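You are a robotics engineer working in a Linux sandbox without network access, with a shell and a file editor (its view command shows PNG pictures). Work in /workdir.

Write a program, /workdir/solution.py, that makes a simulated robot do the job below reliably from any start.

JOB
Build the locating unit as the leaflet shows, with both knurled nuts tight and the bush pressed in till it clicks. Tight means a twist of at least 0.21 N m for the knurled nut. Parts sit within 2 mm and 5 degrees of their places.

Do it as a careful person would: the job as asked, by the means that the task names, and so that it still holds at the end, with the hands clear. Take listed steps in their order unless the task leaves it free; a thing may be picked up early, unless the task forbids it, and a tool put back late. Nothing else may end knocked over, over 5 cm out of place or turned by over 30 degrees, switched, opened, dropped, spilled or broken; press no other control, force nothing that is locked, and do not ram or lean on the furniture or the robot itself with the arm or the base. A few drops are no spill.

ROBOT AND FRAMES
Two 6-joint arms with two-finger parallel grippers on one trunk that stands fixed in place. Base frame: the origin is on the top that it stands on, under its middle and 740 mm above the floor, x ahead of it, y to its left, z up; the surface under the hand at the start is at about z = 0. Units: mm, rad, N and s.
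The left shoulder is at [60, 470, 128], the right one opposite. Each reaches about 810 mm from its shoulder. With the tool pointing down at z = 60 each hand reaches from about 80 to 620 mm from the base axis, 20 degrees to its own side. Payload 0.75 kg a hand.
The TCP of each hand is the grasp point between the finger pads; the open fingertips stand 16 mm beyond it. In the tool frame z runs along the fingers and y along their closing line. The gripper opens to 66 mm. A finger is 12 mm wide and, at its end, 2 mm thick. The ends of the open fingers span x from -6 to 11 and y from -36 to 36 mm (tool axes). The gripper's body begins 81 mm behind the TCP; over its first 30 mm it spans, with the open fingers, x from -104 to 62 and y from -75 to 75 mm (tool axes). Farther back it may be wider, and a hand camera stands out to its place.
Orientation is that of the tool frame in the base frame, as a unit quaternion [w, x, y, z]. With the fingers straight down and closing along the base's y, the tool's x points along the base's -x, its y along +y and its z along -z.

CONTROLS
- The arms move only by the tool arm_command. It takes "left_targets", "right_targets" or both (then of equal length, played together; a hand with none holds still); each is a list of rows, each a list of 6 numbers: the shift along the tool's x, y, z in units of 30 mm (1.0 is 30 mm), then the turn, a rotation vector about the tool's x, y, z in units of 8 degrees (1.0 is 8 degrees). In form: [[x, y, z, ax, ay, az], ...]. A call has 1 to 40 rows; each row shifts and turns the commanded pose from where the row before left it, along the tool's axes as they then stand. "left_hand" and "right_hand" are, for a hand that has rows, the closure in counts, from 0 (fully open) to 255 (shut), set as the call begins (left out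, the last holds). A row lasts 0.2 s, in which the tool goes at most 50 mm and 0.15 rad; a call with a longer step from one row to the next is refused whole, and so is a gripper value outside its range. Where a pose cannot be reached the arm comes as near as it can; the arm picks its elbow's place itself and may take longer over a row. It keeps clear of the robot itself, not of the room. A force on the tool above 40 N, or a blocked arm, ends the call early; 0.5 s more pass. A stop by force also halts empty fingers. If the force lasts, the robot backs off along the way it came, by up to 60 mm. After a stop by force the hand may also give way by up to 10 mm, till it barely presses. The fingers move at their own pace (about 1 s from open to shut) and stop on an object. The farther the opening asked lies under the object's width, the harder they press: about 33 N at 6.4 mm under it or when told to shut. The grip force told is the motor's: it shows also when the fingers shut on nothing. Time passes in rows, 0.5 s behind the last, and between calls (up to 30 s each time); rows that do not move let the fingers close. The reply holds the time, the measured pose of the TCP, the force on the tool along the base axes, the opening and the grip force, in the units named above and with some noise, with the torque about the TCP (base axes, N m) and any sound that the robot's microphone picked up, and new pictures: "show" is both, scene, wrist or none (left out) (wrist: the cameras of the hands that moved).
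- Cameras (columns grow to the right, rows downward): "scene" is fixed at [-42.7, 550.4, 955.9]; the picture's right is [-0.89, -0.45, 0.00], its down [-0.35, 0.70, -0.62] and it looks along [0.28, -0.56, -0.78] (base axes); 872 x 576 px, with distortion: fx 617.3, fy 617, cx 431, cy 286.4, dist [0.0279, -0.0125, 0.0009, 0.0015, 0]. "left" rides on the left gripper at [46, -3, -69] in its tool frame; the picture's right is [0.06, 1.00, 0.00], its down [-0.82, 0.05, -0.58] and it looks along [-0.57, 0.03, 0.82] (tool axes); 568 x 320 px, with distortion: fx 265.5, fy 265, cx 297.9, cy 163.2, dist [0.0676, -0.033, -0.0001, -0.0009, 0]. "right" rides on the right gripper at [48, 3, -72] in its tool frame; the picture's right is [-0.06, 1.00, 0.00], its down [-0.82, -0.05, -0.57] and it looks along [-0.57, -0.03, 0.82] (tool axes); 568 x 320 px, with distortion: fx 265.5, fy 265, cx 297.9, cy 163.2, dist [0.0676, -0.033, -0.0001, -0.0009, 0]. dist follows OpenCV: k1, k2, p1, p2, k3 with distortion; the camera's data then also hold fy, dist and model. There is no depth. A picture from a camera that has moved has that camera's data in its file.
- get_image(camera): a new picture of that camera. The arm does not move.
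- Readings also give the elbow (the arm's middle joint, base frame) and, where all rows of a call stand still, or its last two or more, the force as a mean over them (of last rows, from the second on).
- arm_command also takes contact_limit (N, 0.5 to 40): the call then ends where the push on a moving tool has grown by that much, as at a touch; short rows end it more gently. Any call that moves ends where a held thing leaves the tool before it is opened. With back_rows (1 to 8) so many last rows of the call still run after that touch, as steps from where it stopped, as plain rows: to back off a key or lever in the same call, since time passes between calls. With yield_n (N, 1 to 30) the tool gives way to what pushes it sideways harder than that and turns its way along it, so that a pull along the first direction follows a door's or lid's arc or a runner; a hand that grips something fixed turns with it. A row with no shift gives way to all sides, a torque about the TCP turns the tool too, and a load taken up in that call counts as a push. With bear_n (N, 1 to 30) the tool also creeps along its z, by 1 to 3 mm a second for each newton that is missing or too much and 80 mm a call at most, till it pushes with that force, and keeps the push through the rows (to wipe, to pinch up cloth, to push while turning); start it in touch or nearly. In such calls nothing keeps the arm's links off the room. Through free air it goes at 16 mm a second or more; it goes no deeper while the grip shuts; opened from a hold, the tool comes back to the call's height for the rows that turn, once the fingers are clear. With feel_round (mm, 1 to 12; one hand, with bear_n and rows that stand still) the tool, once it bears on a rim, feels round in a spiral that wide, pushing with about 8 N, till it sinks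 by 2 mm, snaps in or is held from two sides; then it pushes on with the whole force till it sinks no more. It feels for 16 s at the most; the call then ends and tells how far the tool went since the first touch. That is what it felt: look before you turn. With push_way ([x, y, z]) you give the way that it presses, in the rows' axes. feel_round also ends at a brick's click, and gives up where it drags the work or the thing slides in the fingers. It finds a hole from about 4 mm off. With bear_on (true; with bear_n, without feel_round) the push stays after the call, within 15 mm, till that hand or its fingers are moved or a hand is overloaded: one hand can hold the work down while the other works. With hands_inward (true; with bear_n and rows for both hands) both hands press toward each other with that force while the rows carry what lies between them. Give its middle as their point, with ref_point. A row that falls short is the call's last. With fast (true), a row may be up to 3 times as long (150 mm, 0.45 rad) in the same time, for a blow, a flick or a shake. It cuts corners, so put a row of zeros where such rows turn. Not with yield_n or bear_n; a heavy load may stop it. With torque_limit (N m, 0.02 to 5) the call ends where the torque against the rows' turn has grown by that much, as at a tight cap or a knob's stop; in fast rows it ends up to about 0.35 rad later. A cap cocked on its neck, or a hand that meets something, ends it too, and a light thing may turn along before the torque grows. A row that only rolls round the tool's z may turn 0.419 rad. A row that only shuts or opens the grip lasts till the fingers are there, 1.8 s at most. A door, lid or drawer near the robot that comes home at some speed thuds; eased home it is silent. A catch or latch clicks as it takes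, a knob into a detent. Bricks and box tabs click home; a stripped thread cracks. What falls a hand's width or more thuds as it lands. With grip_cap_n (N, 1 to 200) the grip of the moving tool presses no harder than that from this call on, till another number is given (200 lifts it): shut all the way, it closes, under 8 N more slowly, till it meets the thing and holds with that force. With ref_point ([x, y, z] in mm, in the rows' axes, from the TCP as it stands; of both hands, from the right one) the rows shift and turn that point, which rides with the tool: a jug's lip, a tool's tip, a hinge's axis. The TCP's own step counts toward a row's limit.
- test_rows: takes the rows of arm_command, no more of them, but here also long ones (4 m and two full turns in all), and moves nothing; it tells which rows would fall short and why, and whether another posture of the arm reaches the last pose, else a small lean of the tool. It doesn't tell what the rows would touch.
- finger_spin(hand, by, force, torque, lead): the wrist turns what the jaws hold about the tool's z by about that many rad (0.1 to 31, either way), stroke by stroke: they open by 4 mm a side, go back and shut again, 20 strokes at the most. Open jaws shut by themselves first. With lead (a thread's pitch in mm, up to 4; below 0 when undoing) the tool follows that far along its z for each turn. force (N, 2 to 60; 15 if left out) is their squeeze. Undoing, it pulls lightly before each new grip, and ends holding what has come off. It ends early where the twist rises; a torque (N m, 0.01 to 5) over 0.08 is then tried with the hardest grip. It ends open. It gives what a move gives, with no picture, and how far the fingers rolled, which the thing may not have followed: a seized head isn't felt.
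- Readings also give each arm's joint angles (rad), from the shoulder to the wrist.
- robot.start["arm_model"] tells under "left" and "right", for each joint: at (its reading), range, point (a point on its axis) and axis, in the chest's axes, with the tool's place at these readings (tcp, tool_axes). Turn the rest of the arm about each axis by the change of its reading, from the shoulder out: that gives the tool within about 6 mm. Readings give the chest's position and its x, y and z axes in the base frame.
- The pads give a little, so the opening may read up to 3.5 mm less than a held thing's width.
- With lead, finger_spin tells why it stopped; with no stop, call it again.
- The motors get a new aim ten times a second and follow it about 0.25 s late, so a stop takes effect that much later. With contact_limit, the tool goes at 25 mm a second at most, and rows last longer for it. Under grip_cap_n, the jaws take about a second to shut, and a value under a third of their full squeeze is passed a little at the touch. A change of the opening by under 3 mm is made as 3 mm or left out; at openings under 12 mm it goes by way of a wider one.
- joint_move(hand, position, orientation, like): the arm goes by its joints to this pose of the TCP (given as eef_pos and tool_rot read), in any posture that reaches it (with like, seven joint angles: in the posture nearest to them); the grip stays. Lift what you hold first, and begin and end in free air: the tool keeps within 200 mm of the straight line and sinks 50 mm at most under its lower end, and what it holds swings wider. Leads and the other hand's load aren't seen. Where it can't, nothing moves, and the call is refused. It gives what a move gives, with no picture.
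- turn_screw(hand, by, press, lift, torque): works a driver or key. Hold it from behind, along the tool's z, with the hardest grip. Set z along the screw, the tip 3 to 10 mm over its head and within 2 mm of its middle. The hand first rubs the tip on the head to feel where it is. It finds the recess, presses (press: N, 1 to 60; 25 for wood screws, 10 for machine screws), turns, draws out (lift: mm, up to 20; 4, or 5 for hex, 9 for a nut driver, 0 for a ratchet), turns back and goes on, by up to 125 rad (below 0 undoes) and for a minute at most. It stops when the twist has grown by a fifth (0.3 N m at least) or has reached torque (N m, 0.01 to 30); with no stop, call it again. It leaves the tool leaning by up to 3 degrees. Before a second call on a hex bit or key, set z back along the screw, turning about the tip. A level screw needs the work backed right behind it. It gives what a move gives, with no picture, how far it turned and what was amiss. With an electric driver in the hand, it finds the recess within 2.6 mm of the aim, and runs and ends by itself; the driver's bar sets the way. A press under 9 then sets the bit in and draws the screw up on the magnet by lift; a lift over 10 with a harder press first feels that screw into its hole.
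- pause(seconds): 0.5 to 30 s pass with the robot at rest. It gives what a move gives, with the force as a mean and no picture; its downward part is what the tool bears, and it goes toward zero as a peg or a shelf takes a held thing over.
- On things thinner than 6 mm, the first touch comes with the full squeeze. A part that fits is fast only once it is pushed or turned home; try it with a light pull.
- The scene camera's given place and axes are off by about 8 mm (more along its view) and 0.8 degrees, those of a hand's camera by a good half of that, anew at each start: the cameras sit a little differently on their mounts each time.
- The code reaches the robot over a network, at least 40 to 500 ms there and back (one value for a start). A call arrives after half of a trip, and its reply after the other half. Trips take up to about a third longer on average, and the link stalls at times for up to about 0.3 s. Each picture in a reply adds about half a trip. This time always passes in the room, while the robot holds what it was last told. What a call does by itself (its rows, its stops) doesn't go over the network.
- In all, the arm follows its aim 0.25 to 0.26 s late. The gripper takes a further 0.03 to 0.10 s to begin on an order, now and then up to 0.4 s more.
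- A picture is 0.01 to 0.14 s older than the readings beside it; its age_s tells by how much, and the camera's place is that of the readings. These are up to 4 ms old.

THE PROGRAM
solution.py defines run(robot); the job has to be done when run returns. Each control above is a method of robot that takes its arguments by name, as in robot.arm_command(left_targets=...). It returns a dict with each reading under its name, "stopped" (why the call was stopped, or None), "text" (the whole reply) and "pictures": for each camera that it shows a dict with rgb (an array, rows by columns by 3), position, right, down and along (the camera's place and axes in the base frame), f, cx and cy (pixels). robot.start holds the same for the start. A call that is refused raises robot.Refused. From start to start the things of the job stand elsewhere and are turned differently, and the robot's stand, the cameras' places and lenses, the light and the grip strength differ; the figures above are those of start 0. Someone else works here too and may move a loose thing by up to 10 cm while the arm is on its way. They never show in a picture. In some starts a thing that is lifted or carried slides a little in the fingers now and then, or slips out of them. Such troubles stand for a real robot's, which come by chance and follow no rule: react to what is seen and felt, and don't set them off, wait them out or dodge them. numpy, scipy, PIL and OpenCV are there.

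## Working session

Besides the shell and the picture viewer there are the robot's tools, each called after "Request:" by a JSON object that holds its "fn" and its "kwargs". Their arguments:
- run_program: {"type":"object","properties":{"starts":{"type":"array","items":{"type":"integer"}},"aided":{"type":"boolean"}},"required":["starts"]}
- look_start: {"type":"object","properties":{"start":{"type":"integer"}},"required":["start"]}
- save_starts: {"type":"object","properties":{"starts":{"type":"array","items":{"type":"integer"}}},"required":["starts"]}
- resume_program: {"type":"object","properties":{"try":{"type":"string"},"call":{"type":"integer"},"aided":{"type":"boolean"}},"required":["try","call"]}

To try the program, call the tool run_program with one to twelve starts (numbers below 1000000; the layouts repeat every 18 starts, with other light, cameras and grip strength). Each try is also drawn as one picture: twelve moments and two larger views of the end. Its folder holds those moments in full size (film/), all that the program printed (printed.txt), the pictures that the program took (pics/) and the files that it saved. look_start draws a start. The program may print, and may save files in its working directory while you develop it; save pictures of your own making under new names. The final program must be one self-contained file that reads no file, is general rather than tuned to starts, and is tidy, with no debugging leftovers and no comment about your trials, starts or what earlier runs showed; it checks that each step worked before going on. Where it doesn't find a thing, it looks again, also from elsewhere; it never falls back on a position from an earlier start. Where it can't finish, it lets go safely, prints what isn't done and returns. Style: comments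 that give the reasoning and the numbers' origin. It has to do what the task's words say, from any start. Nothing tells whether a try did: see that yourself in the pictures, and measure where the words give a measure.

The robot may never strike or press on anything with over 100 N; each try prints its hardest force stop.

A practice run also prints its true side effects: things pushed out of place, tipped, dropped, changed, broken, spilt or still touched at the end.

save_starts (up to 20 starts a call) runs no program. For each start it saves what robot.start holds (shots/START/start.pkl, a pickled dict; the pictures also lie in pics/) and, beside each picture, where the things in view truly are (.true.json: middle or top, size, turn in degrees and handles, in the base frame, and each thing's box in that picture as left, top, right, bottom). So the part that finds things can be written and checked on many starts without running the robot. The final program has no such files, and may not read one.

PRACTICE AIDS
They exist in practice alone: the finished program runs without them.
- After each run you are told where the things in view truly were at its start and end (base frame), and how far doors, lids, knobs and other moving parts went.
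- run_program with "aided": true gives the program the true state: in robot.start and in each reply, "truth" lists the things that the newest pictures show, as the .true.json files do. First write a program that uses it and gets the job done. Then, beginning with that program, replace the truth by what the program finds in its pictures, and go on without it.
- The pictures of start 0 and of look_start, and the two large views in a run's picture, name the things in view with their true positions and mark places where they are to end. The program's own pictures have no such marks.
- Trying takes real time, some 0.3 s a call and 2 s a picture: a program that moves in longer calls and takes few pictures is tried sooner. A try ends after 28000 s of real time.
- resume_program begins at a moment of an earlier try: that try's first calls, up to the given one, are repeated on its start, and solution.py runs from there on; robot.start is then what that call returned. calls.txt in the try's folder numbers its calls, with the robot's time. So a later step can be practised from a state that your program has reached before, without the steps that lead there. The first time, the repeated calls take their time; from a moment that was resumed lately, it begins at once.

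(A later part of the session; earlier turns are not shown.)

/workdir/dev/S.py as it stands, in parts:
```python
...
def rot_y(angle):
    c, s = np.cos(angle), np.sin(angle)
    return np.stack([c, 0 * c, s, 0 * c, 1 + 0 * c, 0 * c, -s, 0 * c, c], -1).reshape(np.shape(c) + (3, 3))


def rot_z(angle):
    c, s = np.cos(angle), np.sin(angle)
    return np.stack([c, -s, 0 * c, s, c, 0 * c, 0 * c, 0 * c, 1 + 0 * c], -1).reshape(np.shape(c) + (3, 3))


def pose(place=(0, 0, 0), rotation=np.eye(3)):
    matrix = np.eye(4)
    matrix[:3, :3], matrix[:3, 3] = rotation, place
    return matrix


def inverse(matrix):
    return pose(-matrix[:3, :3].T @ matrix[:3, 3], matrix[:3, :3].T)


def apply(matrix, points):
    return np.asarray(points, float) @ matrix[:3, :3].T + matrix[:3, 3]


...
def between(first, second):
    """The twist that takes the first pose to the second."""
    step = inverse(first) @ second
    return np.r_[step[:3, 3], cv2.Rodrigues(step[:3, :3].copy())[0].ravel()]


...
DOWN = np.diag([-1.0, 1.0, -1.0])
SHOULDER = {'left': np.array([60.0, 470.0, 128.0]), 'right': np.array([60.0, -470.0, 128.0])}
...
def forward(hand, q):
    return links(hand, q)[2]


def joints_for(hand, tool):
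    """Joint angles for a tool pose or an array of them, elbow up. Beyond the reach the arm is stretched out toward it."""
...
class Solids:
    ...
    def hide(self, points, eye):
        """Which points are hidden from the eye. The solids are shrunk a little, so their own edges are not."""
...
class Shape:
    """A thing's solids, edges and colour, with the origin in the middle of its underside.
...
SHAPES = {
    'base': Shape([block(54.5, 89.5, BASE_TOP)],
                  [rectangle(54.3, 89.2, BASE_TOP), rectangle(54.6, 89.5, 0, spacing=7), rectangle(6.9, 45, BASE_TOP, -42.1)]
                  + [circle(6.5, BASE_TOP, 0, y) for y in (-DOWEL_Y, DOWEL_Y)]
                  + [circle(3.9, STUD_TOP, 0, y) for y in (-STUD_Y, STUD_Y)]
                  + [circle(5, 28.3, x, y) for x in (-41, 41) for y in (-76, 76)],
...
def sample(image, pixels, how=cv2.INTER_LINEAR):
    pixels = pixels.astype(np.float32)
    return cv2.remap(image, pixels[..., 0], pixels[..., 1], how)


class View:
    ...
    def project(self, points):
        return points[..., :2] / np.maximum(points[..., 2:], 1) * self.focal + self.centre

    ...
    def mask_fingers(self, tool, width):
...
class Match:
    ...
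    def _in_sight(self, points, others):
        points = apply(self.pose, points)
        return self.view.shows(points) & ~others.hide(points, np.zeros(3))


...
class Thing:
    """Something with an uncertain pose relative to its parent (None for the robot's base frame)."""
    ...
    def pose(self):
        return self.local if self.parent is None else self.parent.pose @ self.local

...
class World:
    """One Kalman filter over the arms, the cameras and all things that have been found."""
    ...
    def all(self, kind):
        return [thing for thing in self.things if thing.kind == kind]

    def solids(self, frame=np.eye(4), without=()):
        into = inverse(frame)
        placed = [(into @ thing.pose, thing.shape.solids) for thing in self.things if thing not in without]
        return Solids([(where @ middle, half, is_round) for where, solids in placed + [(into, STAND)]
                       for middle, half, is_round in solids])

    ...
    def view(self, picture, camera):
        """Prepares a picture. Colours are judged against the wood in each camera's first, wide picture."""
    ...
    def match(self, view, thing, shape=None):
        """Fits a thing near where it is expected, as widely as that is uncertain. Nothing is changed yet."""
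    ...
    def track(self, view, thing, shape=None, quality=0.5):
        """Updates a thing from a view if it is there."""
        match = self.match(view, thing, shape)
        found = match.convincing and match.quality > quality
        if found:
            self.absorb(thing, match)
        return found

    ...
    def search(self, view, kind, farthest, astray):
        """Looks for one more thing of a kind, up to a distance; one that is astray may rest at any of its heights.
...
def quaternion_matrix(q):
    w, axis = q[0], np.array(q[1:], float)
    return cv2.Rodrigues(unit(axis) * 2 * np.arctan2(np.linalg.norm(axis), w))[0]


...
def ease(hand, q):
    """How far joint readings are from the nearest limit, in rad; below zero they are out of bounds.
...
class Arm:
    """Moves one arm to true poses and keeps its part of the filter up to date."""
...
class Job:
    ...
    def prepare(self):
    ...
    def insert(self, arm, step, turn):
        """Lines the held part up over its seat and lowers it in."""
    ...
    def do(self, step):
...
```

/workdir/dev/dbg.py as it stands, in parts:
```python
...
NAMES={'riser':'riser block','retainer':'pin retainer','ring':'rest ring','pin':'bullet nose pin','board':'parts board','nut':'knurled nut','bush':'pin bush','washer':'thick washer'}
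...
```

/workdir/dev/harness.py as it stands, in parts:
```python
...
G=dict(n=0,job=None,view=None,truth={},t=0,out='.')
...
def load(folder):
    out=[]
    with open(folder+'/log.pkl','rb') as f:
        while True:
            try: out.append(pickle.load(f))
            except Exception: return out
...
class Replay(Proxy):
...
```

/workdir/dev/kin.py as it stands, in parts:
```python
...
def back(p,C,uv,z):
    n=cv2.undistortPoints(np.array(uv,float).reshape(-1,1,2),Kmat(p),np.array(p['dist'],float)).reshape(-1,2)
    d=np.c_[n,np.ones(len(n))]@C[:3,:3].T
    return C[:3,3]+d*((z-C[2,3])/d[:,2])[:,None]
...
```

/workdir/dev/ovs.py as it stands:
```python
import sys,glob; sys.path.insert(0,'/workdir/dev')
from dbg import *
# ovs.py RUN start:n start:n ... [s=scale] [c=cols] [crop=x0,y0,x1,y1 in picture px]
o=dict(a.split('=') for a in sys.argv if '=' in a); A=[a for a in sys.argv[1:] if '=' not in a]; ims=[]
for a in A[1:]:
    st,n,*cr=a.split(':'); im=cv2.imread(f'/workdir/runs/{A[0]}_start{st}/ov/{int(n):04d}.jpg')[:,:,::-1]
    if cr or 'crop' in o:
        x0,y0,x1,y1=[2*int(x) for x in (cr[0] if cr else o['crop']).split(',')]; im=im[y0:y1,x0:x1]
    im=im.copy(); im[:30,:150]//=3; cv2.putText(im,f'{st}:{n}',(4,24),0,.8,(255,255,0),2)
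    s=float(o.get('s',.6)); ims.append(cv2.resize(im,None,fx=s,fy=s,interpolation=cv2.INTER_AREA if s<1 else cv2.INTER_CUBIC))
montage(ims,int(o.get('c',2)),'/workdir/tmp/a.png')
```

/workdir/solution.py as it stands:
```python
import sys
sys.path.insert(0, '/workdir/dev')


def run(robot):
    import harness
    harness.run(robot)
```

View /workdir/tmp/a.png

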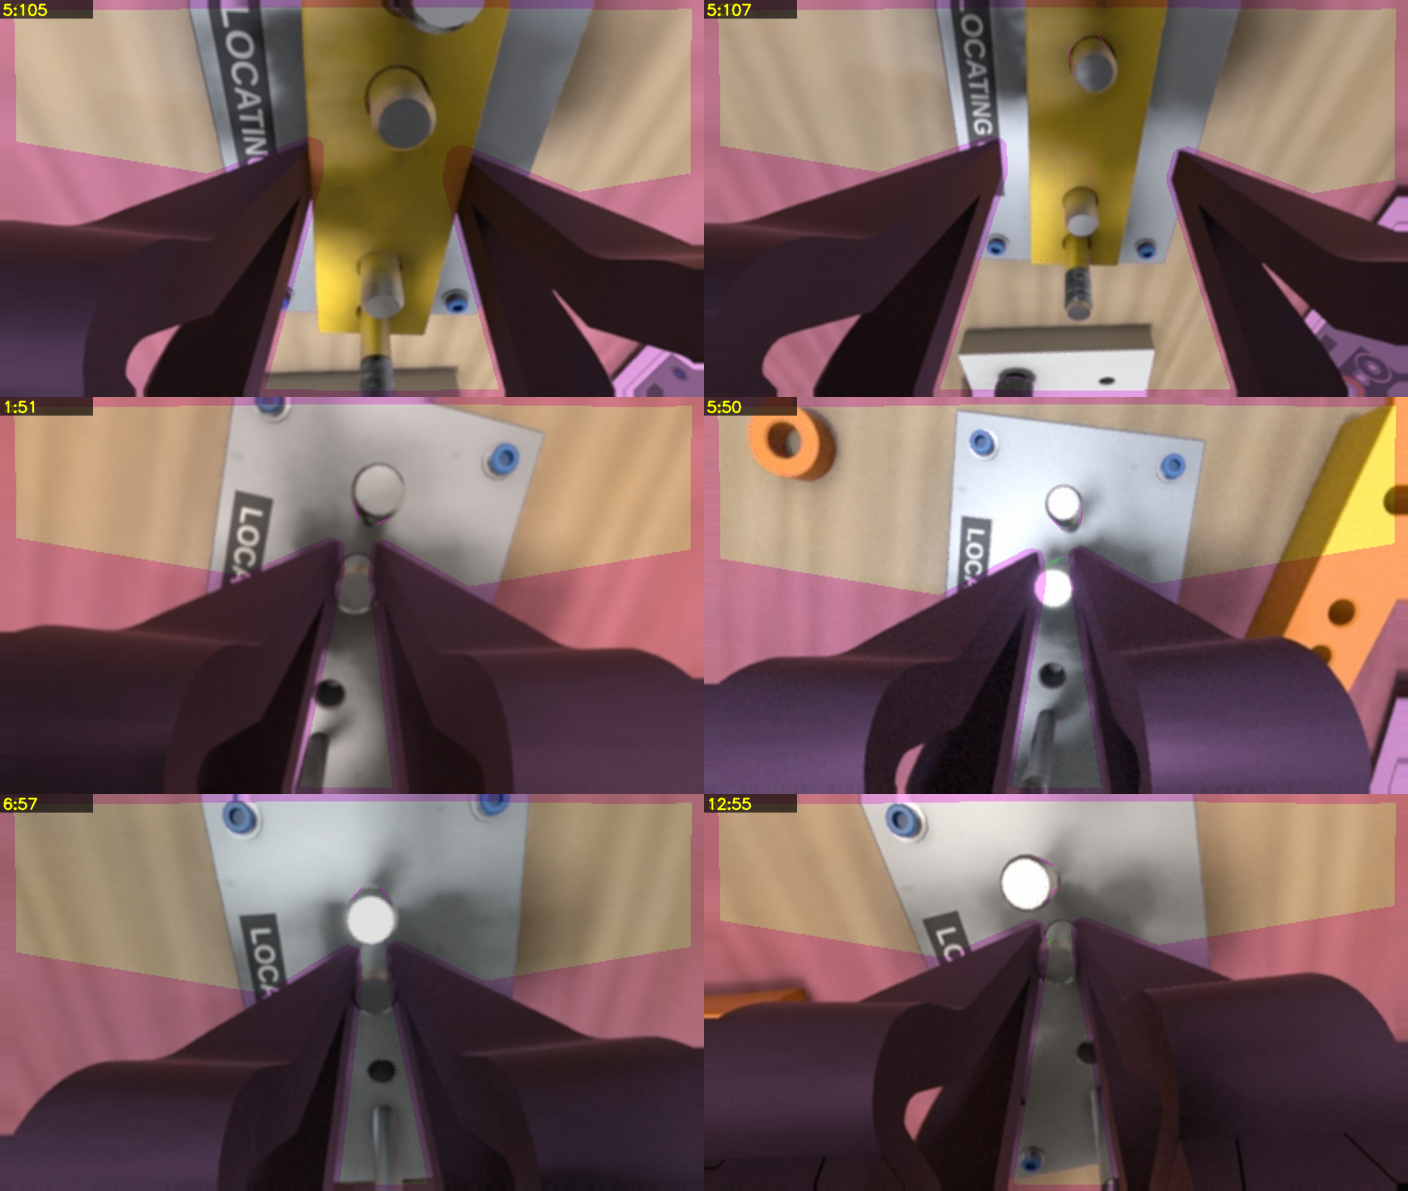

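```bash
cd /workdir && export OMP_NUM_THREADS=1 OPENBLAS_NUM_THREADS=1; python - <<'E'
import sys; sys.path.insert(0,'dev')
import harness as H, S, numpy as np, glob
L=H.load('runs/014_start11')
for e in L[119:122]: print(e[3]['left_joint angles'], [l for l in e[3]['text'].split('\n') if 'reach' in l])
print(L[0][3]['arm_model']['left'])
L=H.load('runs/014_start8')
for e in L[154:158]: print(e[3]['left_joint angles'],e[3]['left_contact_force'])
print(np.array(L[155][2]['left_targets']).round(2)[:6])
# force in free air versus elbow
R=[]
for d in glob.glob('runs/014_*'):
    for n,name,kw,r in H.load(d):
        if name=='arm_command' and isinstance(r,dict):
            h='left' if 'left_targets' in kw else 'right'
            if r[h+'_eef_pos'][2]>130: R.append((r[h+'_joint angles'][3],np.linalg.norm(r[h+'_contact_force'])))
R=np.array(R)
for a in np.arange(.4,1.5,.1):
    m=(R[:,0]>=a)&(R[:,0]<a+.1)
    if m.any(): print('%.1f'%a,m.sum(),np.percentile(R[m,1],[50,90,100]).round(1))
E
```

```text
[0.422, -0.586, 0.0, 2.466, -0.08, 1.325, -0.871] []
[0.419, -0.496, 0.0, 2.583, -0.089, 1.121, -0.848] []
[0.421, -0.494, 0.0, 2.595, -0.087, 1.1, -0.846] ["left hand out of reach, approached as far as the arm can: row 6 (row 6: the arm would meet the robot's body; short by 3.0 mm and 0.0 rad)"]
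{'at': [1.10043, 0.70075, 0.0, 0.42551, -0.00035, 2.02912, 1.09816], 'range': [[-3.05433, 3.05433], [-1.81514, 1.22173], [0.0, 0.0], [0.03491, 3.10669], [-3.05433, 3.05433], [-1.8326, 2.19911], [-3.05433, 3.05433]], 'point': [[60.0, 470.0, -48.0], [60.0, 470.0, 0.0], [60.0, 470.0, 0.0], [168.3, 257.0, 190.9], [250.1, 96.0, 277.0], [291.1, 15.6, 320.0], [290.4, 16.9, 215.2]], 'axis': [[0.0, 0.0, -1.0], [0.8914, 0.4532, 0.0], [0.0, 0.0, 0.0], [0.8914, 0.4532, 0.0], [-0.4092, 0.8047, -0.4301], [0.8913, 0.4534, 0.0003], [0.0059, -0.0123, 0.9999]], 'slides': [False, False, False, False, False, False, False], 'tcp': [289.9, 18.0, 120.2], 'tool_axes': [[-1.0, 0.0013, 0.0052], [0.0014, 0.9999, 0.0123], [-0.0051, 0.0123, -0.9999]]}
[1.056, 0.843, 0.0, 0.546, 0.063, 1.597, 2.606] [-13.1, 24.3, -11.2]
[1.068, 0.843, 0.0, 0.628, 0.072, 1.541, 2.608] [-13.1, 22.9, -9.1]
[1.066, 0.798, 0.0, 0.66, 0.073, 1.513, 2.606] [6.8, -13.0, -7.0]
[1.066, 0.813, 0.0, 0.668, 0.073, 1.513, 2.606] [-4.8, 9.6, -5.4]
[[ 0.19  0.26 -0.55  0.07  0.33  0.05]
 [-0.    0.09  0.27 -0.04  0.02 -0.02]
 [ 0.    0.    0.    0.    0.    0.  ]
 [-0.12 -0.21 -0.01  0.09 -0.05  0.04]
 [-0.05 -0.09 -0.    0.04 -0.02  0.03]
 [-0.02  0.    0.09 -0.   -0.    0.  ]]
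0.4 2 [23.9 24.6 24.8]
0.5 24 [25.6 29.9 31.5]
0.6 59 [23.7 30.2 33.6]
0.7 57 [25.1 28.8 31.6]
0.8 51 [23.2 25.2 28.7]
0.9 28 [22.  24.9 26. ]
1.0 54 [20.2 22.7 25.1]
1.1 193 [17.9 21.  23. ]
1.2 114 [16.8 19.2 21.2]
1.3 76 [14.1 18.9 21.2]
1.4 55 [13.5 17.2 18.6]
```

```bash
cd /workdir && export OMP_NUM_THREADS=1 OPENBLAS_NUM_THREADS=1; cat runs/009_start9/solution.py | tail -40; head -c 2500 runs/009_start9/printed.txt
```

```text
import sys; sys.path.insert(0,'/workdir/dev')
from ex import *
import time
def run(robot):
    h='right'; M0=pose(robot.start,h)
    def test(M):
        D=inv(M0)@M
        try: t=robot.test_rows(**{h+'_targets':[list(D[:3,3]/30)+list(np.degrees(rv(D))/8)]})['text']
        except robot.Refused as e: t='REF '+str(e)
        return t
    for z in(60,200):
      for y in(-300,-200,-130,-85,0):
        for x in(-140,-60,0,60,100,140,180):
            a=np.arctan2(y+470,x-60)
            M=T(rz(a)@DOWN,[x,y,z]); print(z,x,y,round(np.degrees(a)),test(M).replace('\n',' | '),flush=True)
    for (x,y) in((9,-85),(28,-130)):
      for yaw in(0,45,90,135):
        for lean in(20,35,50):
            M=T(rz(rad(yaw))@ry(rad(lean))@DOWN,[x,y,45]); print(x,y,yaw,lean,np.degrees(ik(h,M)).round(),test(M).replace('\n',' | '),flush=True)
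60 -140 -300 140 right hand would fall short: row 1 (row 1: the arm would meet the robot's body; short by 323.0 mm and 1.361 rad; no clear posture reaches the last pose from here)
60 -60 -300 125 right hand would fall short: row 1 (row 1: the arm would meet the robot's body; short by 235.0 mm and 0.995 rad; no clear posture reaches the last pose from here)
60 0 -300 109 right hand would fall short: row 1 (row 1: the arm would meet the robot's body; short by 163.0 mm and 0.681 rad; no clear posture reaches the last pose from here)
60 60 -300 90 right hand would fall short: row 1 (row 1: the arm would meet the robot's body; short by 76.0 mm and 0.279 rad; no clear posture reaches the last pose from here; it does with the tool turned by [0.0, 0.262, 0.0] rad about the base axes)
60 100 -300 77 every row is in reach
60 140 -300 65 every row is in reach
60 180 -300 55 every row is in reach
60 -140 -200 127 right hand would fall short: row 1 (row 1: the arm would meet the robot's body; short by 316.0 mm and 1.274 rad; no clear posture reaches the last pose from here)
60 -60 -200 114 right hand would fall short: row 1 (row 1: the arm would meet the robot's body; short by 233.0 mm and 0.977 rad; no clear posture reaches the last pose from here)
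60 0 -200 103 right hand would fall short: row 1 (row 1: the arm would meet the robot's body; short by 167.0 mm and 0.698 rad; no clear posture reaches the last pose from here)
60 60 -200 90 right hand would fall short: row 1 (row 1: the arm would meet the robot's body; short by 95.0 mm and 0.384 rad; no clear posture reaches the last pose from here; it does with the tool turned by [0.0, 0.524, 0.017] rad about the base axes)
60 100 -200 82 right hand would fall short: row 1 (row 1: the arm would meet the robot's body; short by 40.0 mm and 0.157 rad; no clear posture reaches the last pose from here; it does with the tool turned by [-0.157, 0.209, 0.0] rad about the base axes)
60 140 -200 73 every row is in reach
60 180 -200 66 every row is in reach
60 -140 -130 120 right hand would fall short: row 1 (row 1: the arm would meet the robot's body; short by 316.0 mm and 1.257 rad; no clear posture reaches the last pose from here)
60 -60 -130 109 right hand would fall short: row 1 (row 1: the arm would meet the robot's body; short by 235.0 mm and 0.977 rad; no clear posture reaches the last pose from here)
60 0 -130 100 right hand would fall short: row 1 (row 1: the arm would meet the robot's body; short by 173.0 mm and 0.75 rad;
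```

```bash
cd /workdir && cat > solution.py <<'E'
import sys; sys.path.insert(0,'/workdir/dev')
import S, numpy as np, itertools, pickle, re, os
def run(robot):
    st=int(os.getcwd().split('start')[-1]); out=[]
    h='left' if st%2 else 'right'; side=1 if h=='left' else -1
    C=S.pose(robot.start[h+'_eef_pos'],S.quaternion_matrix(robot.start[h+'_tool_rot'])); q0=S.joints_for(h,C)
    def P(w,r,z,lean,roll): return S.pose((*(S.SHOULDER[h]+S.rot_z(w*S.DEG)@(r,0,0))[:2],z),S.rot_z(w*S.DEG)@S.rot_y(-lean*S.DEG)@S.DOWN@S.rot_z(roll*S.DEG))
    def test(A,ends):
        q=S.joints_for(h,A); poses=[C]+[S.forward(h,q0+(q-q0)*k/6) for k in range(1,7)]+ends
        rows=[(S.between(a,b)/np.repeat([30,8*S.DEG],3)).round(6).tolist() for a,b in zip(poses,poses[1:])]
        try: t=robot.test_rows(**{h+'_targets':rows})['text']
        except robot.Refused as e: t='REF '+str(e)
        out.append((h,poses[6:],t))
    mode=st//2
    if mode<2:
        for w,z,lean,roll in itertools.product([(-60,-30,0),(25,-75,50)][mode],(12,40,80,140,220),(-40,-20,0,20),range(-135,136,45)):
            w*=side; test(P(w,280,z,lean,roll),[P(w,r,z,lean,roll) for r in range(270,30,-10)])
    else:
        for r,z,lean,roll in itertools.product((180,260,340,400,460,520),(15,50,110,200),(-50,-25,0,25),(-135,-90,-45,0,45,90,135)):
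            if S.ease(h,S.joints_for(h,P(-40*side,r,z,lean,roll)))>0: test(P(-40*side,r,z,lean,roll),[P(-w*side,r,z,lean,roll) for w in range(50,100,2)])
    pickle.dump(out,open('probe.pkl','wb')); print(len(out))
E
```

```text
(no output)
```

Request:
{"fn": "run_program", "kwargs": {"starts": [0,1,3,4,5]}}

```text
start 0: the program ran to its end; ended at 98 s after 420 calls; force stops 0; side effects: none; picture: runs/015_start0/film.png
truly, at the start (base frame, mm): riser block middle [175.0, -102.0, 15.0], turned 165.0 degrees; blue shim middle [307.0, 351.0, 23.0], turned -60.0 degrees; red shim middle [177.0, 276.0, 22.0], turned -60.0 degrees; pin retainer middle [317.0, 150.0, 7.0], turned -163.0 degrees; dowel middle [442.0, -228.0, 38.0], turned 101.0 degrees; thick washer middle [477.0, -410.0, 36.0], turned 101.0 degrees; dowel middle [454.0, -287.0, 38.0], turned 101.0 degrees; thick washer middle [403.0, -424.0, 36.0], turned 101.0 degrees; rest ring middle [205.0, -12.0, 6.0], turned 122.0 degrees; bullet nose pin middle [317.0, -227.0, 37.0], turned 113.0 degrees; knurled nut middle [367.0, -232.0, 32.0], turned 101.0 degrees; knurled nut middle [379.0, -296.0, 32.0], turned 101.0 degrees; pin bush middle [391.0, -360.0, 31.0], turned 101.0 degrees; parts board middle [419.0, -319.0, 19.0], turned -79.0 degrees; green shim middle [242.0, 313.0, 22.0], turned -60.0 degrees; shim rest middle [242.0, 313.0, 10.0], turned -60.0 degrees
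truly, at the end (base frame, mm): riser block middle [175.0, -102.0, 15.0], turned 165.0 degrees; blue shim middle [307.0, 351.0, 23.0], turned -60.0 degrees; red shim middle [177.0, 276.0, 22.0], turned -60.0 degrees; pin retainer middle [317.0, 150.0, 7.0], turned -163.0 degrees; dowel middle [442.0, -228.0, 38.0], turned 101.0 degrees; thick washer middle [477.0, -410.0, 36.0], turned 101.0 degrees; dowel middle [454.0, -287.0, 38.0], turned 101.0 degrees; thick washer middle [403.0, -424.0, 36.0], turned 101.0 degrees; rest ring middle [205.0, -12.0, 6.0], turned 122.0 degrees; bullet nose pin middle [317.0, -227.0, 37.0], turned 113.0 degrees; knurled nut middle [367.0, -232.0, 32.0], turned 101.0 degrees; knurled nut middle [379.0, -296.0, 32.0], turned 101.0 degrees; pin bush middle [391.0, -360.0, 31.0], turned 101.0 degrees; parts board middle [419.0, -319.0, 19.0], turned -79.0 degrees; green shim middle [242.0, 313.0, 22.0], turned -60.0 degrees; shim rest middle [242.0, 313.0, 10.0], turned -60.0 degrees
420

start 1: the program ran to its end; ended at 109 s after 420 calls; force stops 0; side effects: none; picture: runs/015_start1/film.png
truly, at the start (base frame, mm): riser block middle [91.0, 143.0, 15.0], turned 129.0 degrees; blue shim middle [355.0, 496.0, 23.0], turned -79.0 degrees; red shim middle [207.0, 468.0, 22.0], turned -79.0 degrees; pin retainer middle [328.0, 305.0, 7.0], turned 101.0 degrees; dowel middle [406.0, -72.0, 38.0], turned 92.0 degrees; thick washer middle [412.0, -257.0, 36.0], turned 92.0 degrees; dowel middle [408.0, -132.0, 38.0], turned 92.0 degrees; thick washer middle [337.0, -260.0, 36.0], turned 92.0 degrees; rest ring middle [449.0, -369.0, 6.0], turned 89.0 degrees; bullet nose pin middle [121.0, 33.0, 37.0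], turned -101.0 degrees; knurled nut middle [331.0, -65.0, 32.0], turned 92.0 degrees; knurled nut middle [333.0, -130.0, 32.0], turned 92.0 degrees; pin bush middle [335.0, -195.0, 31.0], turned 92.0 degrees; parts board middle [369.0, -159.0, 19.0], turned -88.0 degrees; leaflet middle [646.0, 146.0, 133.0], turned -95.0 degrees; green shim middle [281.0, 482.0, 22.0], turned -79.0 degrees
truly, at the end (base frame, mm): riser block middle [91.0, 143.0, 15.0], turned 129.0 degrees; blue shim middle [355.0, 496.0, 23.0], turned -79.0 degrees; red shim middle [207.0, 468.0, 22.0], turned -79.0 degrees; pin retainer middle [328.0, 305.0, 7.0], turned 101.0 degrees; dowel middle [406.0, -72.0, 38.0], turned 92.0 degrees; thick washer middle [412.0, -257.0, 36.0], turned 92.0 degrees; dowel middle [408.0, -132.0, 38.0], turned 92.0 degrees; thick washer middle [337.0, -260.0, 36.0], turned 92.0 degrees; rest ring middle [449.0, -369.0, 6.0], turned 89.0 degrees; bullet nose pin middle [121.0, 33.0, 37.0], turned -101.0 degrees; knurled nut middle [331.0, -65.0, 32.0], turned 92.0 degrees; knurled nut middle [333.0, -130.0, 32.0], turned 92.0 degrees; pin bush middle [335.0, -195.0, 31.0], turned 92.0 degrees; parts board middle [369.0, -159.0, 19.0], turned -88.0 degrees; leaflet middle [646.0, 146.0, 133.0], turned -95.0 degrees; green shim middle [281.0, 482.0, 22.0], turned -79.0 degrees
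420

start 3: the program ran to its end; ended at 64 s after 420 calls; force stops 0; side effects: none; picture: runs/015_start3/film.png
truly, at the start (base frame, mm): riser block middle [440.0, 56.0, 15.0], turned 112.0 degrees; blue shim middle [485.0, 309.0, 23.0], turned -70.0 degrees; red shim middle [343.0, 259.0, 22.0], turned -70.0 degrees; pin retainer middle [244.0, 97.0, 7.0], turned 4.0 degrees; dowel middle [335.0, -242.0, 38.0], turned 88.0 degrees; thick washer middle [328.0, -427.0, 36.0], turned 88.0 degrees; dowel middle [333.0, -302.0, 38.0], turned 88.0 degrees; thick washer middle [253.0, -424.0, 36.0], turned 88.0 degrees; rest ring middle [171.0, -94.0, 6.0], turned 86.0 degrees; bullet nose pin middle [28.0, -130.0, 37.0], turned -156.0 degrees; knurled nut middle [260.0, -229.0, 32.0], turned 88.0 degrees; knurled nut middle [258.0, -294.0, 32.0], turned 88.0 degrees; pin bush middle [255.0, -359.0, 31.0], turned 88.0 degrees; parts board middle [292.0, -325.0, 19.0], turned -92.0 degrees; green shim middle [414.0, 284.0, 22.0], turned -70.0 degrees; leaflet middle [609.0, -82.0, 133.0], turned -94.0 degrees
truly, at the end (base frame, mm): riser block middle [440.0, 56.0, 15.0], turned 112.0 degrees; blue shim middle [485.0, 309.0, 23.0], turned -70.0 degrees; red shim middle [343.0, 259.0, 22.0], turned -70.0 degrees; pin retainer middle [244.0, 97.0, 7.0], turned 4.0 degrees; dowel middle [335.0, -242.0, 38.0], turned 88.0 degrees; thick washer middle [328.0, -427.0, 36.0], turned 88.0 degrees; dowel middle [333.0, -302.0, 38.0], turned 88.0 degrees; thick washer middle [253.0, -424.0, 36.0], turned 88.0 degrees; rest ring middle [171.0, -94.0, 6.0], turned 86.0 degrees; bullet nose pin middle [28.0, -130.0, 37.0], turned -156.0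 degrees; knurled nut middle [260.0, -229.0, 32.0], turned 88.0 degrees; knurled nut middle [258.0, -294.0, 32.0], turned 88.0 degrees; pin bush middle [255.0, -359.0, 31.0], turned 88.0 degrees; parts board middle [292.0, -325.0, 19.0], turned -92.0 degrees; green shim middle [414.0, 284.0, 22.0], turned -70.0 degrees; leaflet middle [609.0, -82.0, 133.0], turned -94.0 degrees
420

start 4: the program ran to its end; ended at 107 s after 532 calls; force stops 0; side effects: none; picture: runs/015_start4/film.png
truly, at the start (base frame, mm): riser block middle [125.0, 180.0, 15.0], turned -95.0 degrees; blue shim middle [405.0, 439.0, 23.0], turned -90.0 degrees; red shim middle [255.0, 439.0, 22.0], turned -90.0 degrees; pin retainer middle [357.0, 266.0, 7.0], turned -46.0 degrees; dowel middle [250.0, -156.0, 38.0], turned 99.0 degrees; thick washer middle [279.0, -339.0, 36.0], turned 99.0 degrees; dowel middle [259.0, -215.0, 38.0], turned 99.0 degrees; thick washer middle [205.0, -350.0, 36.0], turned 99.0 degrees; rest ring middle [128.0, 25.0, 6.0], turned 78.0 degrees; bullet nose pin middle [310.0, -58.0, 37.0], turned -101.0 degrees; knurled nut middle [174.0, -158.0, 32.0], turned 99.0 degrees; knurled nut middle [184.0, -222.0, 32.0], turned 99.0 degrees; pin bush middle [195.0, -286.0, 31.0], turned 99.0 degrees; leaflet middle [544.0, 97.0, 133.0], turned -92.0 degrees; parts board middle [224.0, -246.0, 19.0], turned -81.0 degrees; green shim middle [330.0, 439.0, 22.0], turned -90.0 degrees
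truly, at the end (base frame, mm): riser block middle [125.0, 180.0, 15.0], turned -95.0 degrees; blue shim middle [405.0, 439.0, 23.0], turned -90.0 degrees; red shim middle [255.0, 439.0, 22.0], turned -90.0 degrees; pin retainer middle [357.0, 266.0, 7.0], turned -46.0 degrees; dowel middle [250.0, -156.0, 38.0], turned 99.0 degrees; thick washer middle [279.0, -339.0, 36.0], turned 99.0 degrees; dowel middle [259.0, -215.0, 38.0], turned 99.0 degrees; thick washer middle [205.0, -350.0, 36.0], turned 99.0 degrees; rest ring middle [128.0, 25.0, 6.0], turned 78.0 degrees; bullet nose pin middle [310.0, -58.0, 37.0], turned -101.0 degrees; knurled nut middle [174.0, -158.0, 32.0], turned 99.0 degrees; knurled nut middle [184.0, -222.0, 32.0], turned 99.0 degrees; pin bush middle [195.0, -286.0, 31.0], turned 99.0 degrees; leaflet middle [544.0, 97.0, 133.0], turned -92.0 degrees; parts board middle [224.0, -246.0, 19.0], turned -81.0 degrees; green shim middle [330.0, 439.0, 22.0], turned -90.0 degrees
532

start 5: the program ran to its end; ended at 24 s after 532 calls; force stops 0; side effects: none; picture: runs/015_start5/film.png
truly, at the start (base frame, mm): riser block middle [422.0, 148.0, 15.0], turned -103.0 degrees; blue shim middle [427.0, 370.0, 23.0], turned -113.0 degrees; red shim middle [289.0, 429.0, 22.0], turned -113.0 degrees; pin retainer middle [191.0, 259.0, 7.0], turned -164.0 degrees; dowel middle [327.0, -129.0, 38.0], turned 95.0 degrees; thick washer middle [342.0, -314.0, 36.0], turned 95.0 degrees; dowel middle [332.0, -189.0, 38.0], turned 95.0 degrees; thick washer middle [267.0, -320.0, 36.0], turned 95.0 degrees; rest ring middle [149.0, 171.0, 6.0], turned 74.0 degrees; bullet nose pin middle [205.0, -178.0, 37.0], turned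 104.0 degrees; knurled nut middle [252.0, -125.0, 32.0], turned 95.0 degrees; knurled nut middle [257.0, -190.0, 32.0], turned 95.0 degrees; pin bush middle [262.0, -255.0, 31.0], turned 95.0 degrees; parts board middle [294.0, -217.0, 19.0], turned -85.0 degrees; leaflet middle [573.0, 28.0, 133.0], turned -90.0 degrees; green shim middle [358.0, 399.0, 22.0], turned -113.0 degrees
truly, at the end (base frame, mm): riser block middle [422.0, 148.0, 15.0], turned -103.0 degrees; blue shim middle [427.0, 370.0, 23.0], turned -113.0 degrees; red shim middle [289.0, 429.0, 22.0], turned -113.0 degrees; pin retainer middle [191.0, 259.0, 7.0], turned -164.0 degrees; dowel middle [327.0, -129.0, 38.0], turned 95.0 degrees; thick washer middle [342.0, -314.0, 36.0], turned 95.0 degrees; dowel middle [332.0, -189.0, 38.0], turned 95.0 degrees; thick washer middle [267.0, -320.0, 36.0], turned 95.0 degrees; rest ring middle [149.0, 171.0, 6.0], turned 74.0 degrees; bullet nose pin middle [205.0, -178.0, 37.0], turned 104.0 degrees; knurled nut middle [252.0, -125.0, 32.0], turned 95.0 degrees; knurled nut middle [257.0, -190.0, 32.0], turned 95.0 degrees; pin bush middle [262.0, -255.0, 31.0], turned 95.0 degrees; parts board middle [294.0, -217.0, 19.0], turned -85.0 degrees; leaflet middle [573.0, 28.0, 133.0], turned -90.0 degrees; green shim middle [358.0, 399.0, 22.0], turned -113.0 degrees
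532
```

```bash
cd /workdir && export OMP_NUM_THREADS=1 OPENBLAS_NUM_THREADS=1; cat > tmp/probe.py <<'E'
import sys; sys.path.insert(0,'/workdir/dev')
import S, numpy as np, pickle, re, itertools, collections
def load(st):
    out=[]
    for h,P,t in pickle.load(open(f'/workdir/runs/015_start{st}/probe.pkl','rb')):
        m=re.search(r'\(row (\d+): ([^;]*);',t); 
        out.append((h,P,int(m[1])-6 if m else None,m[2] if m else t))
    return out
if __name__=='__main__':
  for st,ws in ((0,(-60,-30,0)),(1,(-60,-30,0)),(3,(25,-75,50))):
    O=load(st); print(st,collections.Counter(o[3][:60] for o in O))
    T=np.array([280-10*(o[2] if o[2] is not None else 25) for o in O]).reshape(3,5,4,7)
    if st!=0:
      for i,w in enumerate(ws[:2]):
        print('waist',w,'first failing radius; rows z 12,40,80,140,220; blocks lean -40,-20,0,20; cols roll')
        for z in range(5): print(' | '.join(' '.join('%3d'%x for x in T[i,z,l]) for l in range(4)))
E
python tmp/probe.py
```

```text
0 Counter({"the arm would meet the robot's body": 337, 'every row is in reach': 82, "the arm can't take that pose from this posture": 1})
1 Counter({"the arm would meet the robot's body": 336, 'every row is in reach': 78, "the arm can't take that pose from this posture": 6})
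waist -60 first failing radius; rows z 12,40,80,140,220; blocks lean -40,-20,0,20; cols roll
110 140 130 100 120 140 130 | 130 140 140 110 130 140 140 | 150 160 170 140 150 160 160 | 210 210 190 190 180 210 210
120 140 140 120 130 140 130 | 120 140 140 110 130 140 140 | 150 160 160 120 150 160 160 | 170 200 180 140 170 190 180
120  90 130 120 120  90 130 | 120 140 140 120 130 140 130 | 130 140 140 110 130 150 140 | 140 160 150 120 140 160 150
 50  60  50  50  50  60  50 |  50  60  50  50  50  60  50 |  50  60  60  40  50  60  60 |  60  80  70  40  70  80  70
 30  30  30  30  30  30  30 |  30  30  30  30  30  30  30 |  30  30  30  30  30  30  30 |  30  30  30  30  30  30  30
waist -30 first failing radius; rows z 12,40,80,140,220; blocks lean -40,-20,0,20; cols roll
130 140 130 100 130 140 130 | 140 150 140 110 150 150 140 | 170 170 160 140 170 170 160 | 200 210 190 200 190 210 200
130 150 140 120 140 150 130 | 140 150 140 110 140 150 140 | 160 160 160 120 160 160 160 | 180 200 180 140 180 190 180
130  90 130 120 130  90 130 | 140 150 140 120 140 150 130 | 140 150 140 110 140 150 140 | 150 160 150 110 150 160 150
 50  60  50  50  50  60  50 |  50  60  50  50  50  60  50 |  50  60  60  40  50  60  60 |  60  80  70  40  70  80  60
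 30  30  30  30  30  30  30 |  30  30  30  30  30  30  30 |  30  30  30  30  30  30  30 |  30  30  30  30  30  30  30
3 Counter({"the arm would meet the robot's body": 351, 'every row is in reach': 60, "the arm can't take that pose from this posture": 9})
waist 25 first failing radius; rows z 12,40,80,140,220; blocks lean -40,-20,0,20; cols roll
130 150 140 110 130 150 140 | 140 150 150 110 150 150 150 | 170 190 170 170 170 190 170 | 210 220 200 200 190 220 200
130 150 150 130 140 150 140 | 140 150 150 120 140 150 150 | 160 170 170 130 170 170 170 | 180 210 190 150 180 210 190
130 100 140 130 140 100 140 | 130 150 150 120 140 150 140 | 140 160 150 120 150 160 150 | 160 170 160 120 160 170 160
 50  60  50  50  50  60  50 |  50  60  60  50  50  60  50 |  50  70  70  40  60  70  60 |  70  80  70  70  70  80  60
 30  30  30  30  30  30  30 |  30  30  30  30  30  30  30 |  30  30  30  30  30  30  30 |  70  70  70  70  70  70  70
waist -75 first failing radius; rows z 12,40,80,140,220; blocks lean -40,-20,0,20; cols roll
120 130 120 100 120 130 120 | 130 140 140 100 140 140 130 | 160 170 160 150 160 170 160 | 210 200 190 180 190 200 210
120 130 130 110 130 130 130 | 130 140 130 110 130 140 130 | 150 150 150 120 160 150 150 | 180 190 170 140 180 190 170
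130  90 120 110 130  90 120 | 130 130 130 110 130 130 130 | 130 140 140 110 140 140 130 | 150 150 140 110 150 150 140
 50  60  50  50  50  60  50 |  50  60  50  50  50  60  60 |  50  60  60  50  50  70  60 |  90  90  90  90  90 100 110
 30  30  30  30  30  30  30 |  30  30  30  30  30  30  30 |  30  30  30  30  40  50  40 | 110 100 110 110 100 110 120
```

```bash
cd /workdir && export OMP_NUM_THREADS=1 OPENBLAS_NUM_THREADS=1; cat > tmp/probe2.py <<'E'
from probe import *
for st in (4,5):
    O=load(st); print(st,collections.Counter(o[3][:60] for o in O)); h=O[0][0]; side=1 if h=='left' else -1
    def P(w,r,z,lean,roll): return S.pose((*(S.SHOULDER[h]+S.rot_z(w*S.DEG)@(r,0,0))[:2],z),S.rot_z(w*S.DEG)@S.rot_y(-lean*S.DEG)@S.DOWN@S.rot_z(roll*S.DEG))
    it=iter(O); T=np.zeros((6,4,4,7),int)
    for idx,(r,z,lean,roll) in zip(np.ndindex(T.shape),itertools.product((180,260,340,400,460,520),(15,50,110,200),(-50,-25,0,25),(-135,-90,-45,0,45,90,135))):
        if S.ease(h,S.joints_for(h,P(-40*side,r,z,lean,roll)))>0:
            o=next(it); T[idx]=99 if o[2] is None else 48+2*o[2]
    if st==4:
      for i,r in enumerate((180,260,340,400,460,520)):
        print('r',r)
        for z in range(4): print(' | '.join(' '.join('%2d'%x for x in T[i,z,l]) for l in range(4)))
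      T4=T
    else: print(np.unique(T-T4,return_counts=True))
E
cd tmp; python probe2.py
```

```text
4 Counter({"the arm would meet the robot's body": 532})
r 180
78 78 78 78 78 78 78 | 78 78 78 78 78 78 78 | 78 78 78 78 78 78 78 |  0  0  0  0  0  0  0
78 78 78 78 78 78 78 | 78 78 78 78 78 78 78 | 78 78 78 78 78 78 78 | 48 48 48 78 48 48 48
78 78 78 78 78 78 78 | 78 78 78 78 78 78 78 | 78 78 78 78 78 78 78 | 78 78 78 78 78 78 78
78 78 78 78 78 78 78 | 78 78 78 78 78 78 78 | 78 78 78 78 78 78 78 | 78 78 78 78 78 78 78
r 260
78 78 78 78 78 78 78 | 78 78 78 78 78 78 78 | 78 78 78 78 78 78 78 |  0  0  0  0  0  0  0
78 78 78 78 78 78 78 | 78 78 78 78 78 78 78 | 78 78 78 78 78 78 78 | 78 78 78 78 78 78 78
78 78 78 78 78 78 78 | 78 78 78 78 78 78 78 | 78 78 78 78 78 78 78 | 78 78 78 78 78 78 78
 0  0  0  0  0  0  0 | 78 78 78 78 78 78 78 | 78 78 78 78 78 78 78 | 78 78 78 78 78 78 78
r 340
78 78 78 78 78 78 78 | 78 78 78 78 78 78 78 | 78 78 78 78 78 78 78 |  0  0  0  0  0  0  0
78 78 78 78 78 78 78 | 78 78 78 78 78 78 78 | 78 78 78 78 78 78 78 | 78 78 78 78 78 78 78
78 78 78 78 78 78 78 | 78 78 78 78 78 78 78 | 78 78 78 78 78 78 78 | 78 78 78 78 78 78 78
 0  0  0  0  0  0  0 | 78 78 78 78 78 78 78 | 78 78 78 78 78 78 78 | 78 78 78 78 78 78 78
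r 400
78 78 78 78 78 78 78 | 78 78 78 78 78 78 78 | 78 78 78 78 78 78 78 | 78 78 78 78 78 78 78
78 78 78 78 78 78 78 | 78 78 78 78 78 78 78 | 78 78 78 78 78 78 78 | 78 78 78 78 78 78 78
 0  0  0  0  0  0  0 | 78 78 78 78 78 78 78 | 78 78 78 78 78 78 78 | 78 78 78 78 78 78 78
 0  0  0  0  0  0  0 | 78 78 78 78 78 78 78 | 78 78 78 78 78 78 78 | 78 78 78 78 78 78 78
r 460
 0  0  0  0  0  0  0 | 78 78 78 78 78 78 78 | 78 78 78 78 78 78 78 | 78 78 78 78 78 78 78
 0  0  0  0  0  0  0 | 78 78 78 78 78 78 78 | 78 78 78 78 78 78 78 | 78 78 78 78 78 78 78
 0  0  0  0  0  0  0 | 78 78 78 78 78 78 78 | 78 78 78 78 78 78 78 | 78 78 78 78 78 78 78
 0  0  0  0  0  0  0 |  0  0  0  0  0  0  0 | 78 78 78 78 78 78 78 | 78 78 78 78 78 78 78
r 520
 0  0  0  0  0  0  0 |  0  0  0  0  0  0  0 | 78 78 78 78 78 78 78 | 78 78 78 78 78 78 78
 0  0  0  0  0  0  0 |  0  0  0  0  0  0  0 | 78 78 78 78 78 78 78 | 78 78 78 78 78 78 78
 0  0  0  0  0  0  0 |  0  0  0  0  0  0  0 | 78 78 78 78 78 78 78 | 78 78 78 78 78 78 78
 0  0  0  0  0  0  0 |  0  0  0  0  0  0  0 | 78 78 78 78 78 78 78 | 78 78 78 78 78 78 78
5 Counter({"the arm would meet the robot's body": 532})
(array([0]), array([672]))
```

```bash
cd /workdir/tmp && export OMP_NUM_THREADS=1 OPENBLAS_NUM_THREADS=1; cat > probe3.py <<'E'
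from probe import *
from scipy.optimize import least_squares
np.set_printoptions(precision=1,suppress=True,linewidth=200)
B=[];info=[]
for st in (0,1,3):
    for h,P,k,t in load(st):
        if k is not None and k>=1 and 'body' in t:
            M=P[k].copy(); M[:3,3]=(P[k][:3,3]+P[k-1][:3,3])/2-S.SHOULDER[h]*(1,1,0)
            if np.hypot(*M[:2,3])>85 and M[2,3]<100:
                B.append(M); info.append(h=='left')
B=np.array(B); side=np.where(info,1,-1); print(len(B))
def dist(p,kind):
    a1,a2,c,z1,cx,cy,R,H,rr=p
    pts=np.array([(x,y,z) for x in np.linspace(-a1,a2,3) for y in np.linspace(-c,c,7) for z in(-z1,-z1-30)])
    W=np.einsum('nij,kj->nki',B[:,:3,:3],pts)+B[:,None,:3,3]
    dx,dy=W[...,0]-cx,W[...,1]*side[:,None]-cy
    if kind=='capsule': d=np.sqrt(dx**2+dy**2+np.maximum(W[...,2]-H,0)**2)-R
    elif kind=='cyl': d=np.hypot(np.maximum(np.hypot(dx,dy)-rr,0),np.maximum(W[...,2]-H,0))-R
    else: d=np.sqrt(np.maximum(abs(dx)-rr,0)**2+np.maximum(abs(dy)-rr,0)**2+np.maximum(W[...,2]-H,0)**2)-R
    return d.min(1)
for kind in('capsule','cyl','box'):
  best=None
  for z1,H in itertools.product((0,40,80),(40,80,130)):
    p0=np.array([28,28,70,z1,0,0,90 if kind=='capsule' else 50,H,40.])
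    r=least_squares(lambda p:np.r_[dist(p,kind),.02*(p-p0)],p0,loss='soft_l1',f_scale=4,diff_step=None,x_scale=10)
    if best is None or r.cost<best.cost: best=r
  d=dist(best.x,kind); print(kind,best.x,d.std().round(1),np.percentile(d,[0,1,10,50,90,99,100]))
E
python probe3.py
```

```text
756
capsule [  0.6  -0.6  27.6  39.1   6.7   4.3 144.3  50.2  40. ] 11.3 [-25.3 -21.9 -12.8  -0.3  15.5  32.   36. ]
cyl [ 0.8 -0.8 25.2 38.  -0.2  6.6 70.9 68.3 80. ] 10.8 [-27.1 -21.1 -11.8  -0.3  15.8  29.9  35.3]
box [  0.7  -0.7  29.8  36.5  10.8   2.4 102.2  59.3  29.2] 10.9 [-24.1 -21.2 -11.2  -0.2  15.5  32.6  42.7]
```

```bash
cd /workdir && export OMP_NUM_THREADS=1 OPENBLAS_NUM_THREADS=1
cp dev/S.py runs/014_S.py; mkdir -p data; cat > dev/mkdata.py <<'E'
"""mkdata.py RUN starts..: replays a run with its own code; keeps each view with the world before and after it"""
import sys,importlib.util,pickle,copy,traceback,os; sys.path.insert(0,'/workdir/dev')
RUN=sys.argv[1]
spec=importlib.util.spec_from_file_location('S',f'/workdir/runs/{RUN}_S.py'); S=importlib.util.module_from_spec(spec); sys.modules['S']=S; spec.loader.exec_module(S)
import harness as H, numpy as np, cv2
S.print=lambda *a,**k:None
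def snap(job):
    W=job.world; keep={id(t):t.shape for t in W.things}
    for t in W.things: t.shape=None
    b=pickle.dumps(dict(world=W,arms={a.hand:dict(camera=a.camera,tool=a.tool,joints=a.joints,held=a.held if a.held in W.things else None,width=a.width,pinch=a.grip and a.grip.pinch) for a in job.arms}))
    for t in W.things: t.shape=keep[id(t)]
    return b
D=[]; view=S.Arm._view
def _view(s,r):
    p=r['pictures'][s.hand]; st=[f.name for f in traceback.extract_stack() if f.name in('overlook','calibrate','survey','take','insert','set_down','tighten','check_seat','withdraw','refind')]
    D.append(dict(n=H.G['n'],hand=s.hand,pic=dict(p,rgb=cv2.imencode('.png',p['rgb'])[1]),before=snap(J[0]),truth=r.get('truth'),phase='/'.join(st),step=next((x.kind for x in J[0].steps if not x.done),None)))
    return view(s,r)
S.Arm._view=_view
def after():
    if D and 'after' not in D[-1]: D[-1]['after']=dict(camera=J[0].arms[D[-1]['hand']=='right'].camera.pose,things=[(t.kind,t.pose,None if t.parent is None else t.parent.kind or 'tool') for t in J[0].world.things if t.kind])
H.flush_view=after
for st in sys.argv[2:]:
    D.clear(); H.G['n']=0; R=H.Replay(H.load(f'/workdir/runs/{RUN}_start{st}')); J=[S.Job(R)]; fails=[0]
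    refind=S.Job.refind
    def _refind(s,*a):
        try: refind(s,*a)
        except S.Trouble: raise SystemExit('not found')
    S.Job.refind=_refind
    try:
        J[0].prepare()
        for step in J[0].steps: J[0].do(step)
    except (SystemExit,S.Trouble) as e: print(st,e,H.G['n'])
    S.Job.refind=refind; after(); pickle.dump(D,open(f'/workdir/data/{RUN}_{st}.pkl','wb')); print(st,len(D),flush=True)
E
(python dev/mkdata.py 014 1 3 4 5 6 7 > tmp/m1.txt 2>&1 &  python dev/mkdata.py 014 8 9 10 11 12 13 > tmp/m2.txt 2>&1; wait); cat tmp/m1.txt tmp/m2.txt; du -sh data
```

```text
1 not found 130
1 71
3 not found 180
3 98
4 156
5 not found 125
5 66
6 not found 145
6 79
7 not found 339
7 162
8 the nut could not be fitted 506
8 259
9 not found 88
9 53
10 the dowel could not be fitted 98
10 57
11 the red shim could not be fitted 175
11 82
12 the nut could not be fitted 346
12 180
13 144
627M	data
```

```bash
cd /workdir && export OMP_NUM_THREADS=1 OPENBLAS_NUM_THREADS=1; cat > dev/ds.py <<'E'
"""dataset of views: for e in entries(run,start): W,arm,view=open_entry(e)"""
import sys,pickle,types,glob; sys.path.insert(0,'/workdir/dev')
import S, numpy as np, cv2
from dbg import *
cv2.setNumThreads(1)
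def sets(pat='*'): return sorted(glob.glob(f'/workdir/data/{pat}.pkl'),key=lambda p:[int(x) for x in p.split('/')[-1][:-4].split('_')])
def entries(path): return pickle.load(open(path,'rb'))
def name(path): return path.split('/')[-1][:-4]
def open_entry(e):
    s=pickle.loads(e['before']); W=s['world']
    for t in W.things: t.shape=S.SHAPES.get(t.kind,S.Shape())
    for k,v in S.World().__dict__.items(): W.__dict__.setdefault(k,v)
    for t in W.things:
        for k,v in S.Thing().__dict__.items(): t.__dict__.setdefault(k,v)
    arm=types.SimpleNamespace(**s['arms'][e['hand']])
    view=W.view(dict(e['pic'],rgb=cv2.imdecode(e['pic']['rgb'],1)),arm.camera); view.mask_fingers(S.inverse(arm.camera.local),arm.width)
    return W,arm,view
def true_of(e,kind):
    return [t for t in e['truth'] or [] if t['name']==NAMES.get(kind,kind)]
def true_pose(t): return S.pose((*t['centre'][:2],t['foot_top_z'][0]),S.rot_z(t['yaw']*S.DEG))
E
cat > tmp/ev1.py <<'E'
from ds import *
out=[]
for p in sets():
    if int(name(p).split('_')[1])%2!=int(sys.argv[1]): continue
    for e in entries(p):
        if 'overlook' in e['phase'] or 'calibrate' in e['phase']: continue
        W,arm,view=open_entry(e)
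        for t in W.all('base')+W.all('board'): W.track(view,t)
        for t in W.things:
            if t.kind and t.kind not in('rails','leaflet') and t.parent is not (arm.tool) and (t.parent is None or t.parent.kind=='base'):
                T=true_of(e,t.kind); d=min([np.linalg.norm(true_pose(x)[:3,3]-t.pose[:3,3]) for x in T],default=99)
                if t.kind!='base' and d>13: continue
                P=S.apply(S.inverse(arm.camera.pose),t.pose[:3,3])
                if P[2]<30 or np.linalg.norm(P)>480: continue
                m=W.match(view,t)
                if m.seen<.3: continue
                sk=t.shape.skin; sk=sk[~t.shape.body.hide(sk,S.inverse(m.pose)[:3,3])]; sk=S.apply(m.pose,sk[m._in_sight(sk,W.solids(arm.camera.pose,[t]))])
                tint=S.sample(view.tints,view.project(sk)[None])[0]-view.wood if len(sk) else np.zeros((0,3))
                out.append((name(p),e['n'],t.kind,t.parent is not None,np.linalg.norm(P),m.seen,m.quality,m.rims,m.colour,m.strain,tint))
pickle.dump(out,open(f'/workdir/tmp/ev1_{sys.argv[1]}.pkl','wb'))
E
cat > tmp/ev1r.py <<'E'
import pickle,numpy as np
np.set_printoptions(precision=2,suppress=True,linewidth=200)
O=sum((pickle.load(open(f'/workdir/tmp/ev1_{i}.pkl','rb')) for i in(0,1)),[])
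for k in sorted({o[2] for o in O}):
  for seated in(False,True):
    A=np.array([o[4:10] for o in O if o[2]==k and o[3]==seated])
    if len(A): print('%-10s %d n=%4d'%(k,seated,len(A)),'q',np.percentile(A[:,2],[1,5,25,50]),'c',np.percentile(A[:,4],[1,5,25]),'fail q %.3f c %.3f strain %.3f'%((A[:,2]<.5).mean(),(A[:,4]<.4).mean(),(A[:,5]>6).mean()))
for k in sorted({o[2] for o in O}):
    T=np.array([np.median(o[10],0) for o in O if o[2]==k and o[6]>.65 and len(o[10])>3]); print('%-10s'%k,*[np.percentile(T[:,i],[0.5,5,50,95,99.5]) for i in range(3)])
E
cd dev; time (PYTHONPATH=. python ../tmp/ev1.py 0 & PYTHONPATH=. python ../tmp/ev1.py 1; wait); python ../tmp/ev1r.py
```

```text
Traceback (most recent call last):
Traceback (most recent call last):
  File "/workdir/dev/../tmp/ev1.py", line 1, in <module>
    from ds import *
  File "/workdir/dev/ds.py", line 3, in <module>
    import S, numpy as np, cv2
  File "/workdir/dev/S.py", line 13, in <module>
    import cv2
ModuleNotFoundError: No module named 'cv2'
  File "/workdir/dev/../tmp/ev1.py", line 1, in <module>
    from ds import *
  File "/workdir/dev/ds.py", line 3, in <module>
    import S, numpy as np, cv2
  File "/workdir/dev/S.py", line 13, in <module>
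    import cv2
ModuleNotFoundError: No module named 'cv2'

real	0m0.040s
user	0m0.053s
sys	0m0.016s
Traceback (most recent call last):
  File "/workdir/dev/../tmp/ev1r.py", line 3, in <module>
    O=sum((pickle.load(open(f'/workdir/tmp/ev1_{i}.pkl','rb')) for i in(0,1)),[])
  File "/workdir/dev/../tmp/ev1r.py", line 3, in <genexpr>
    O=sum((pickle.load(open(f'/workdir/tmp/ev1_{i}.pkl','rb')) for i in(0,1)),[])
                       ~~~~^^^^^^^^^^^^^^^^^^^^^^^^^^^^^^^^^^
FileNotFoundError: [Errno 2] No such file or directory: '/workdir/tmp/ev1_0.pkl'
```

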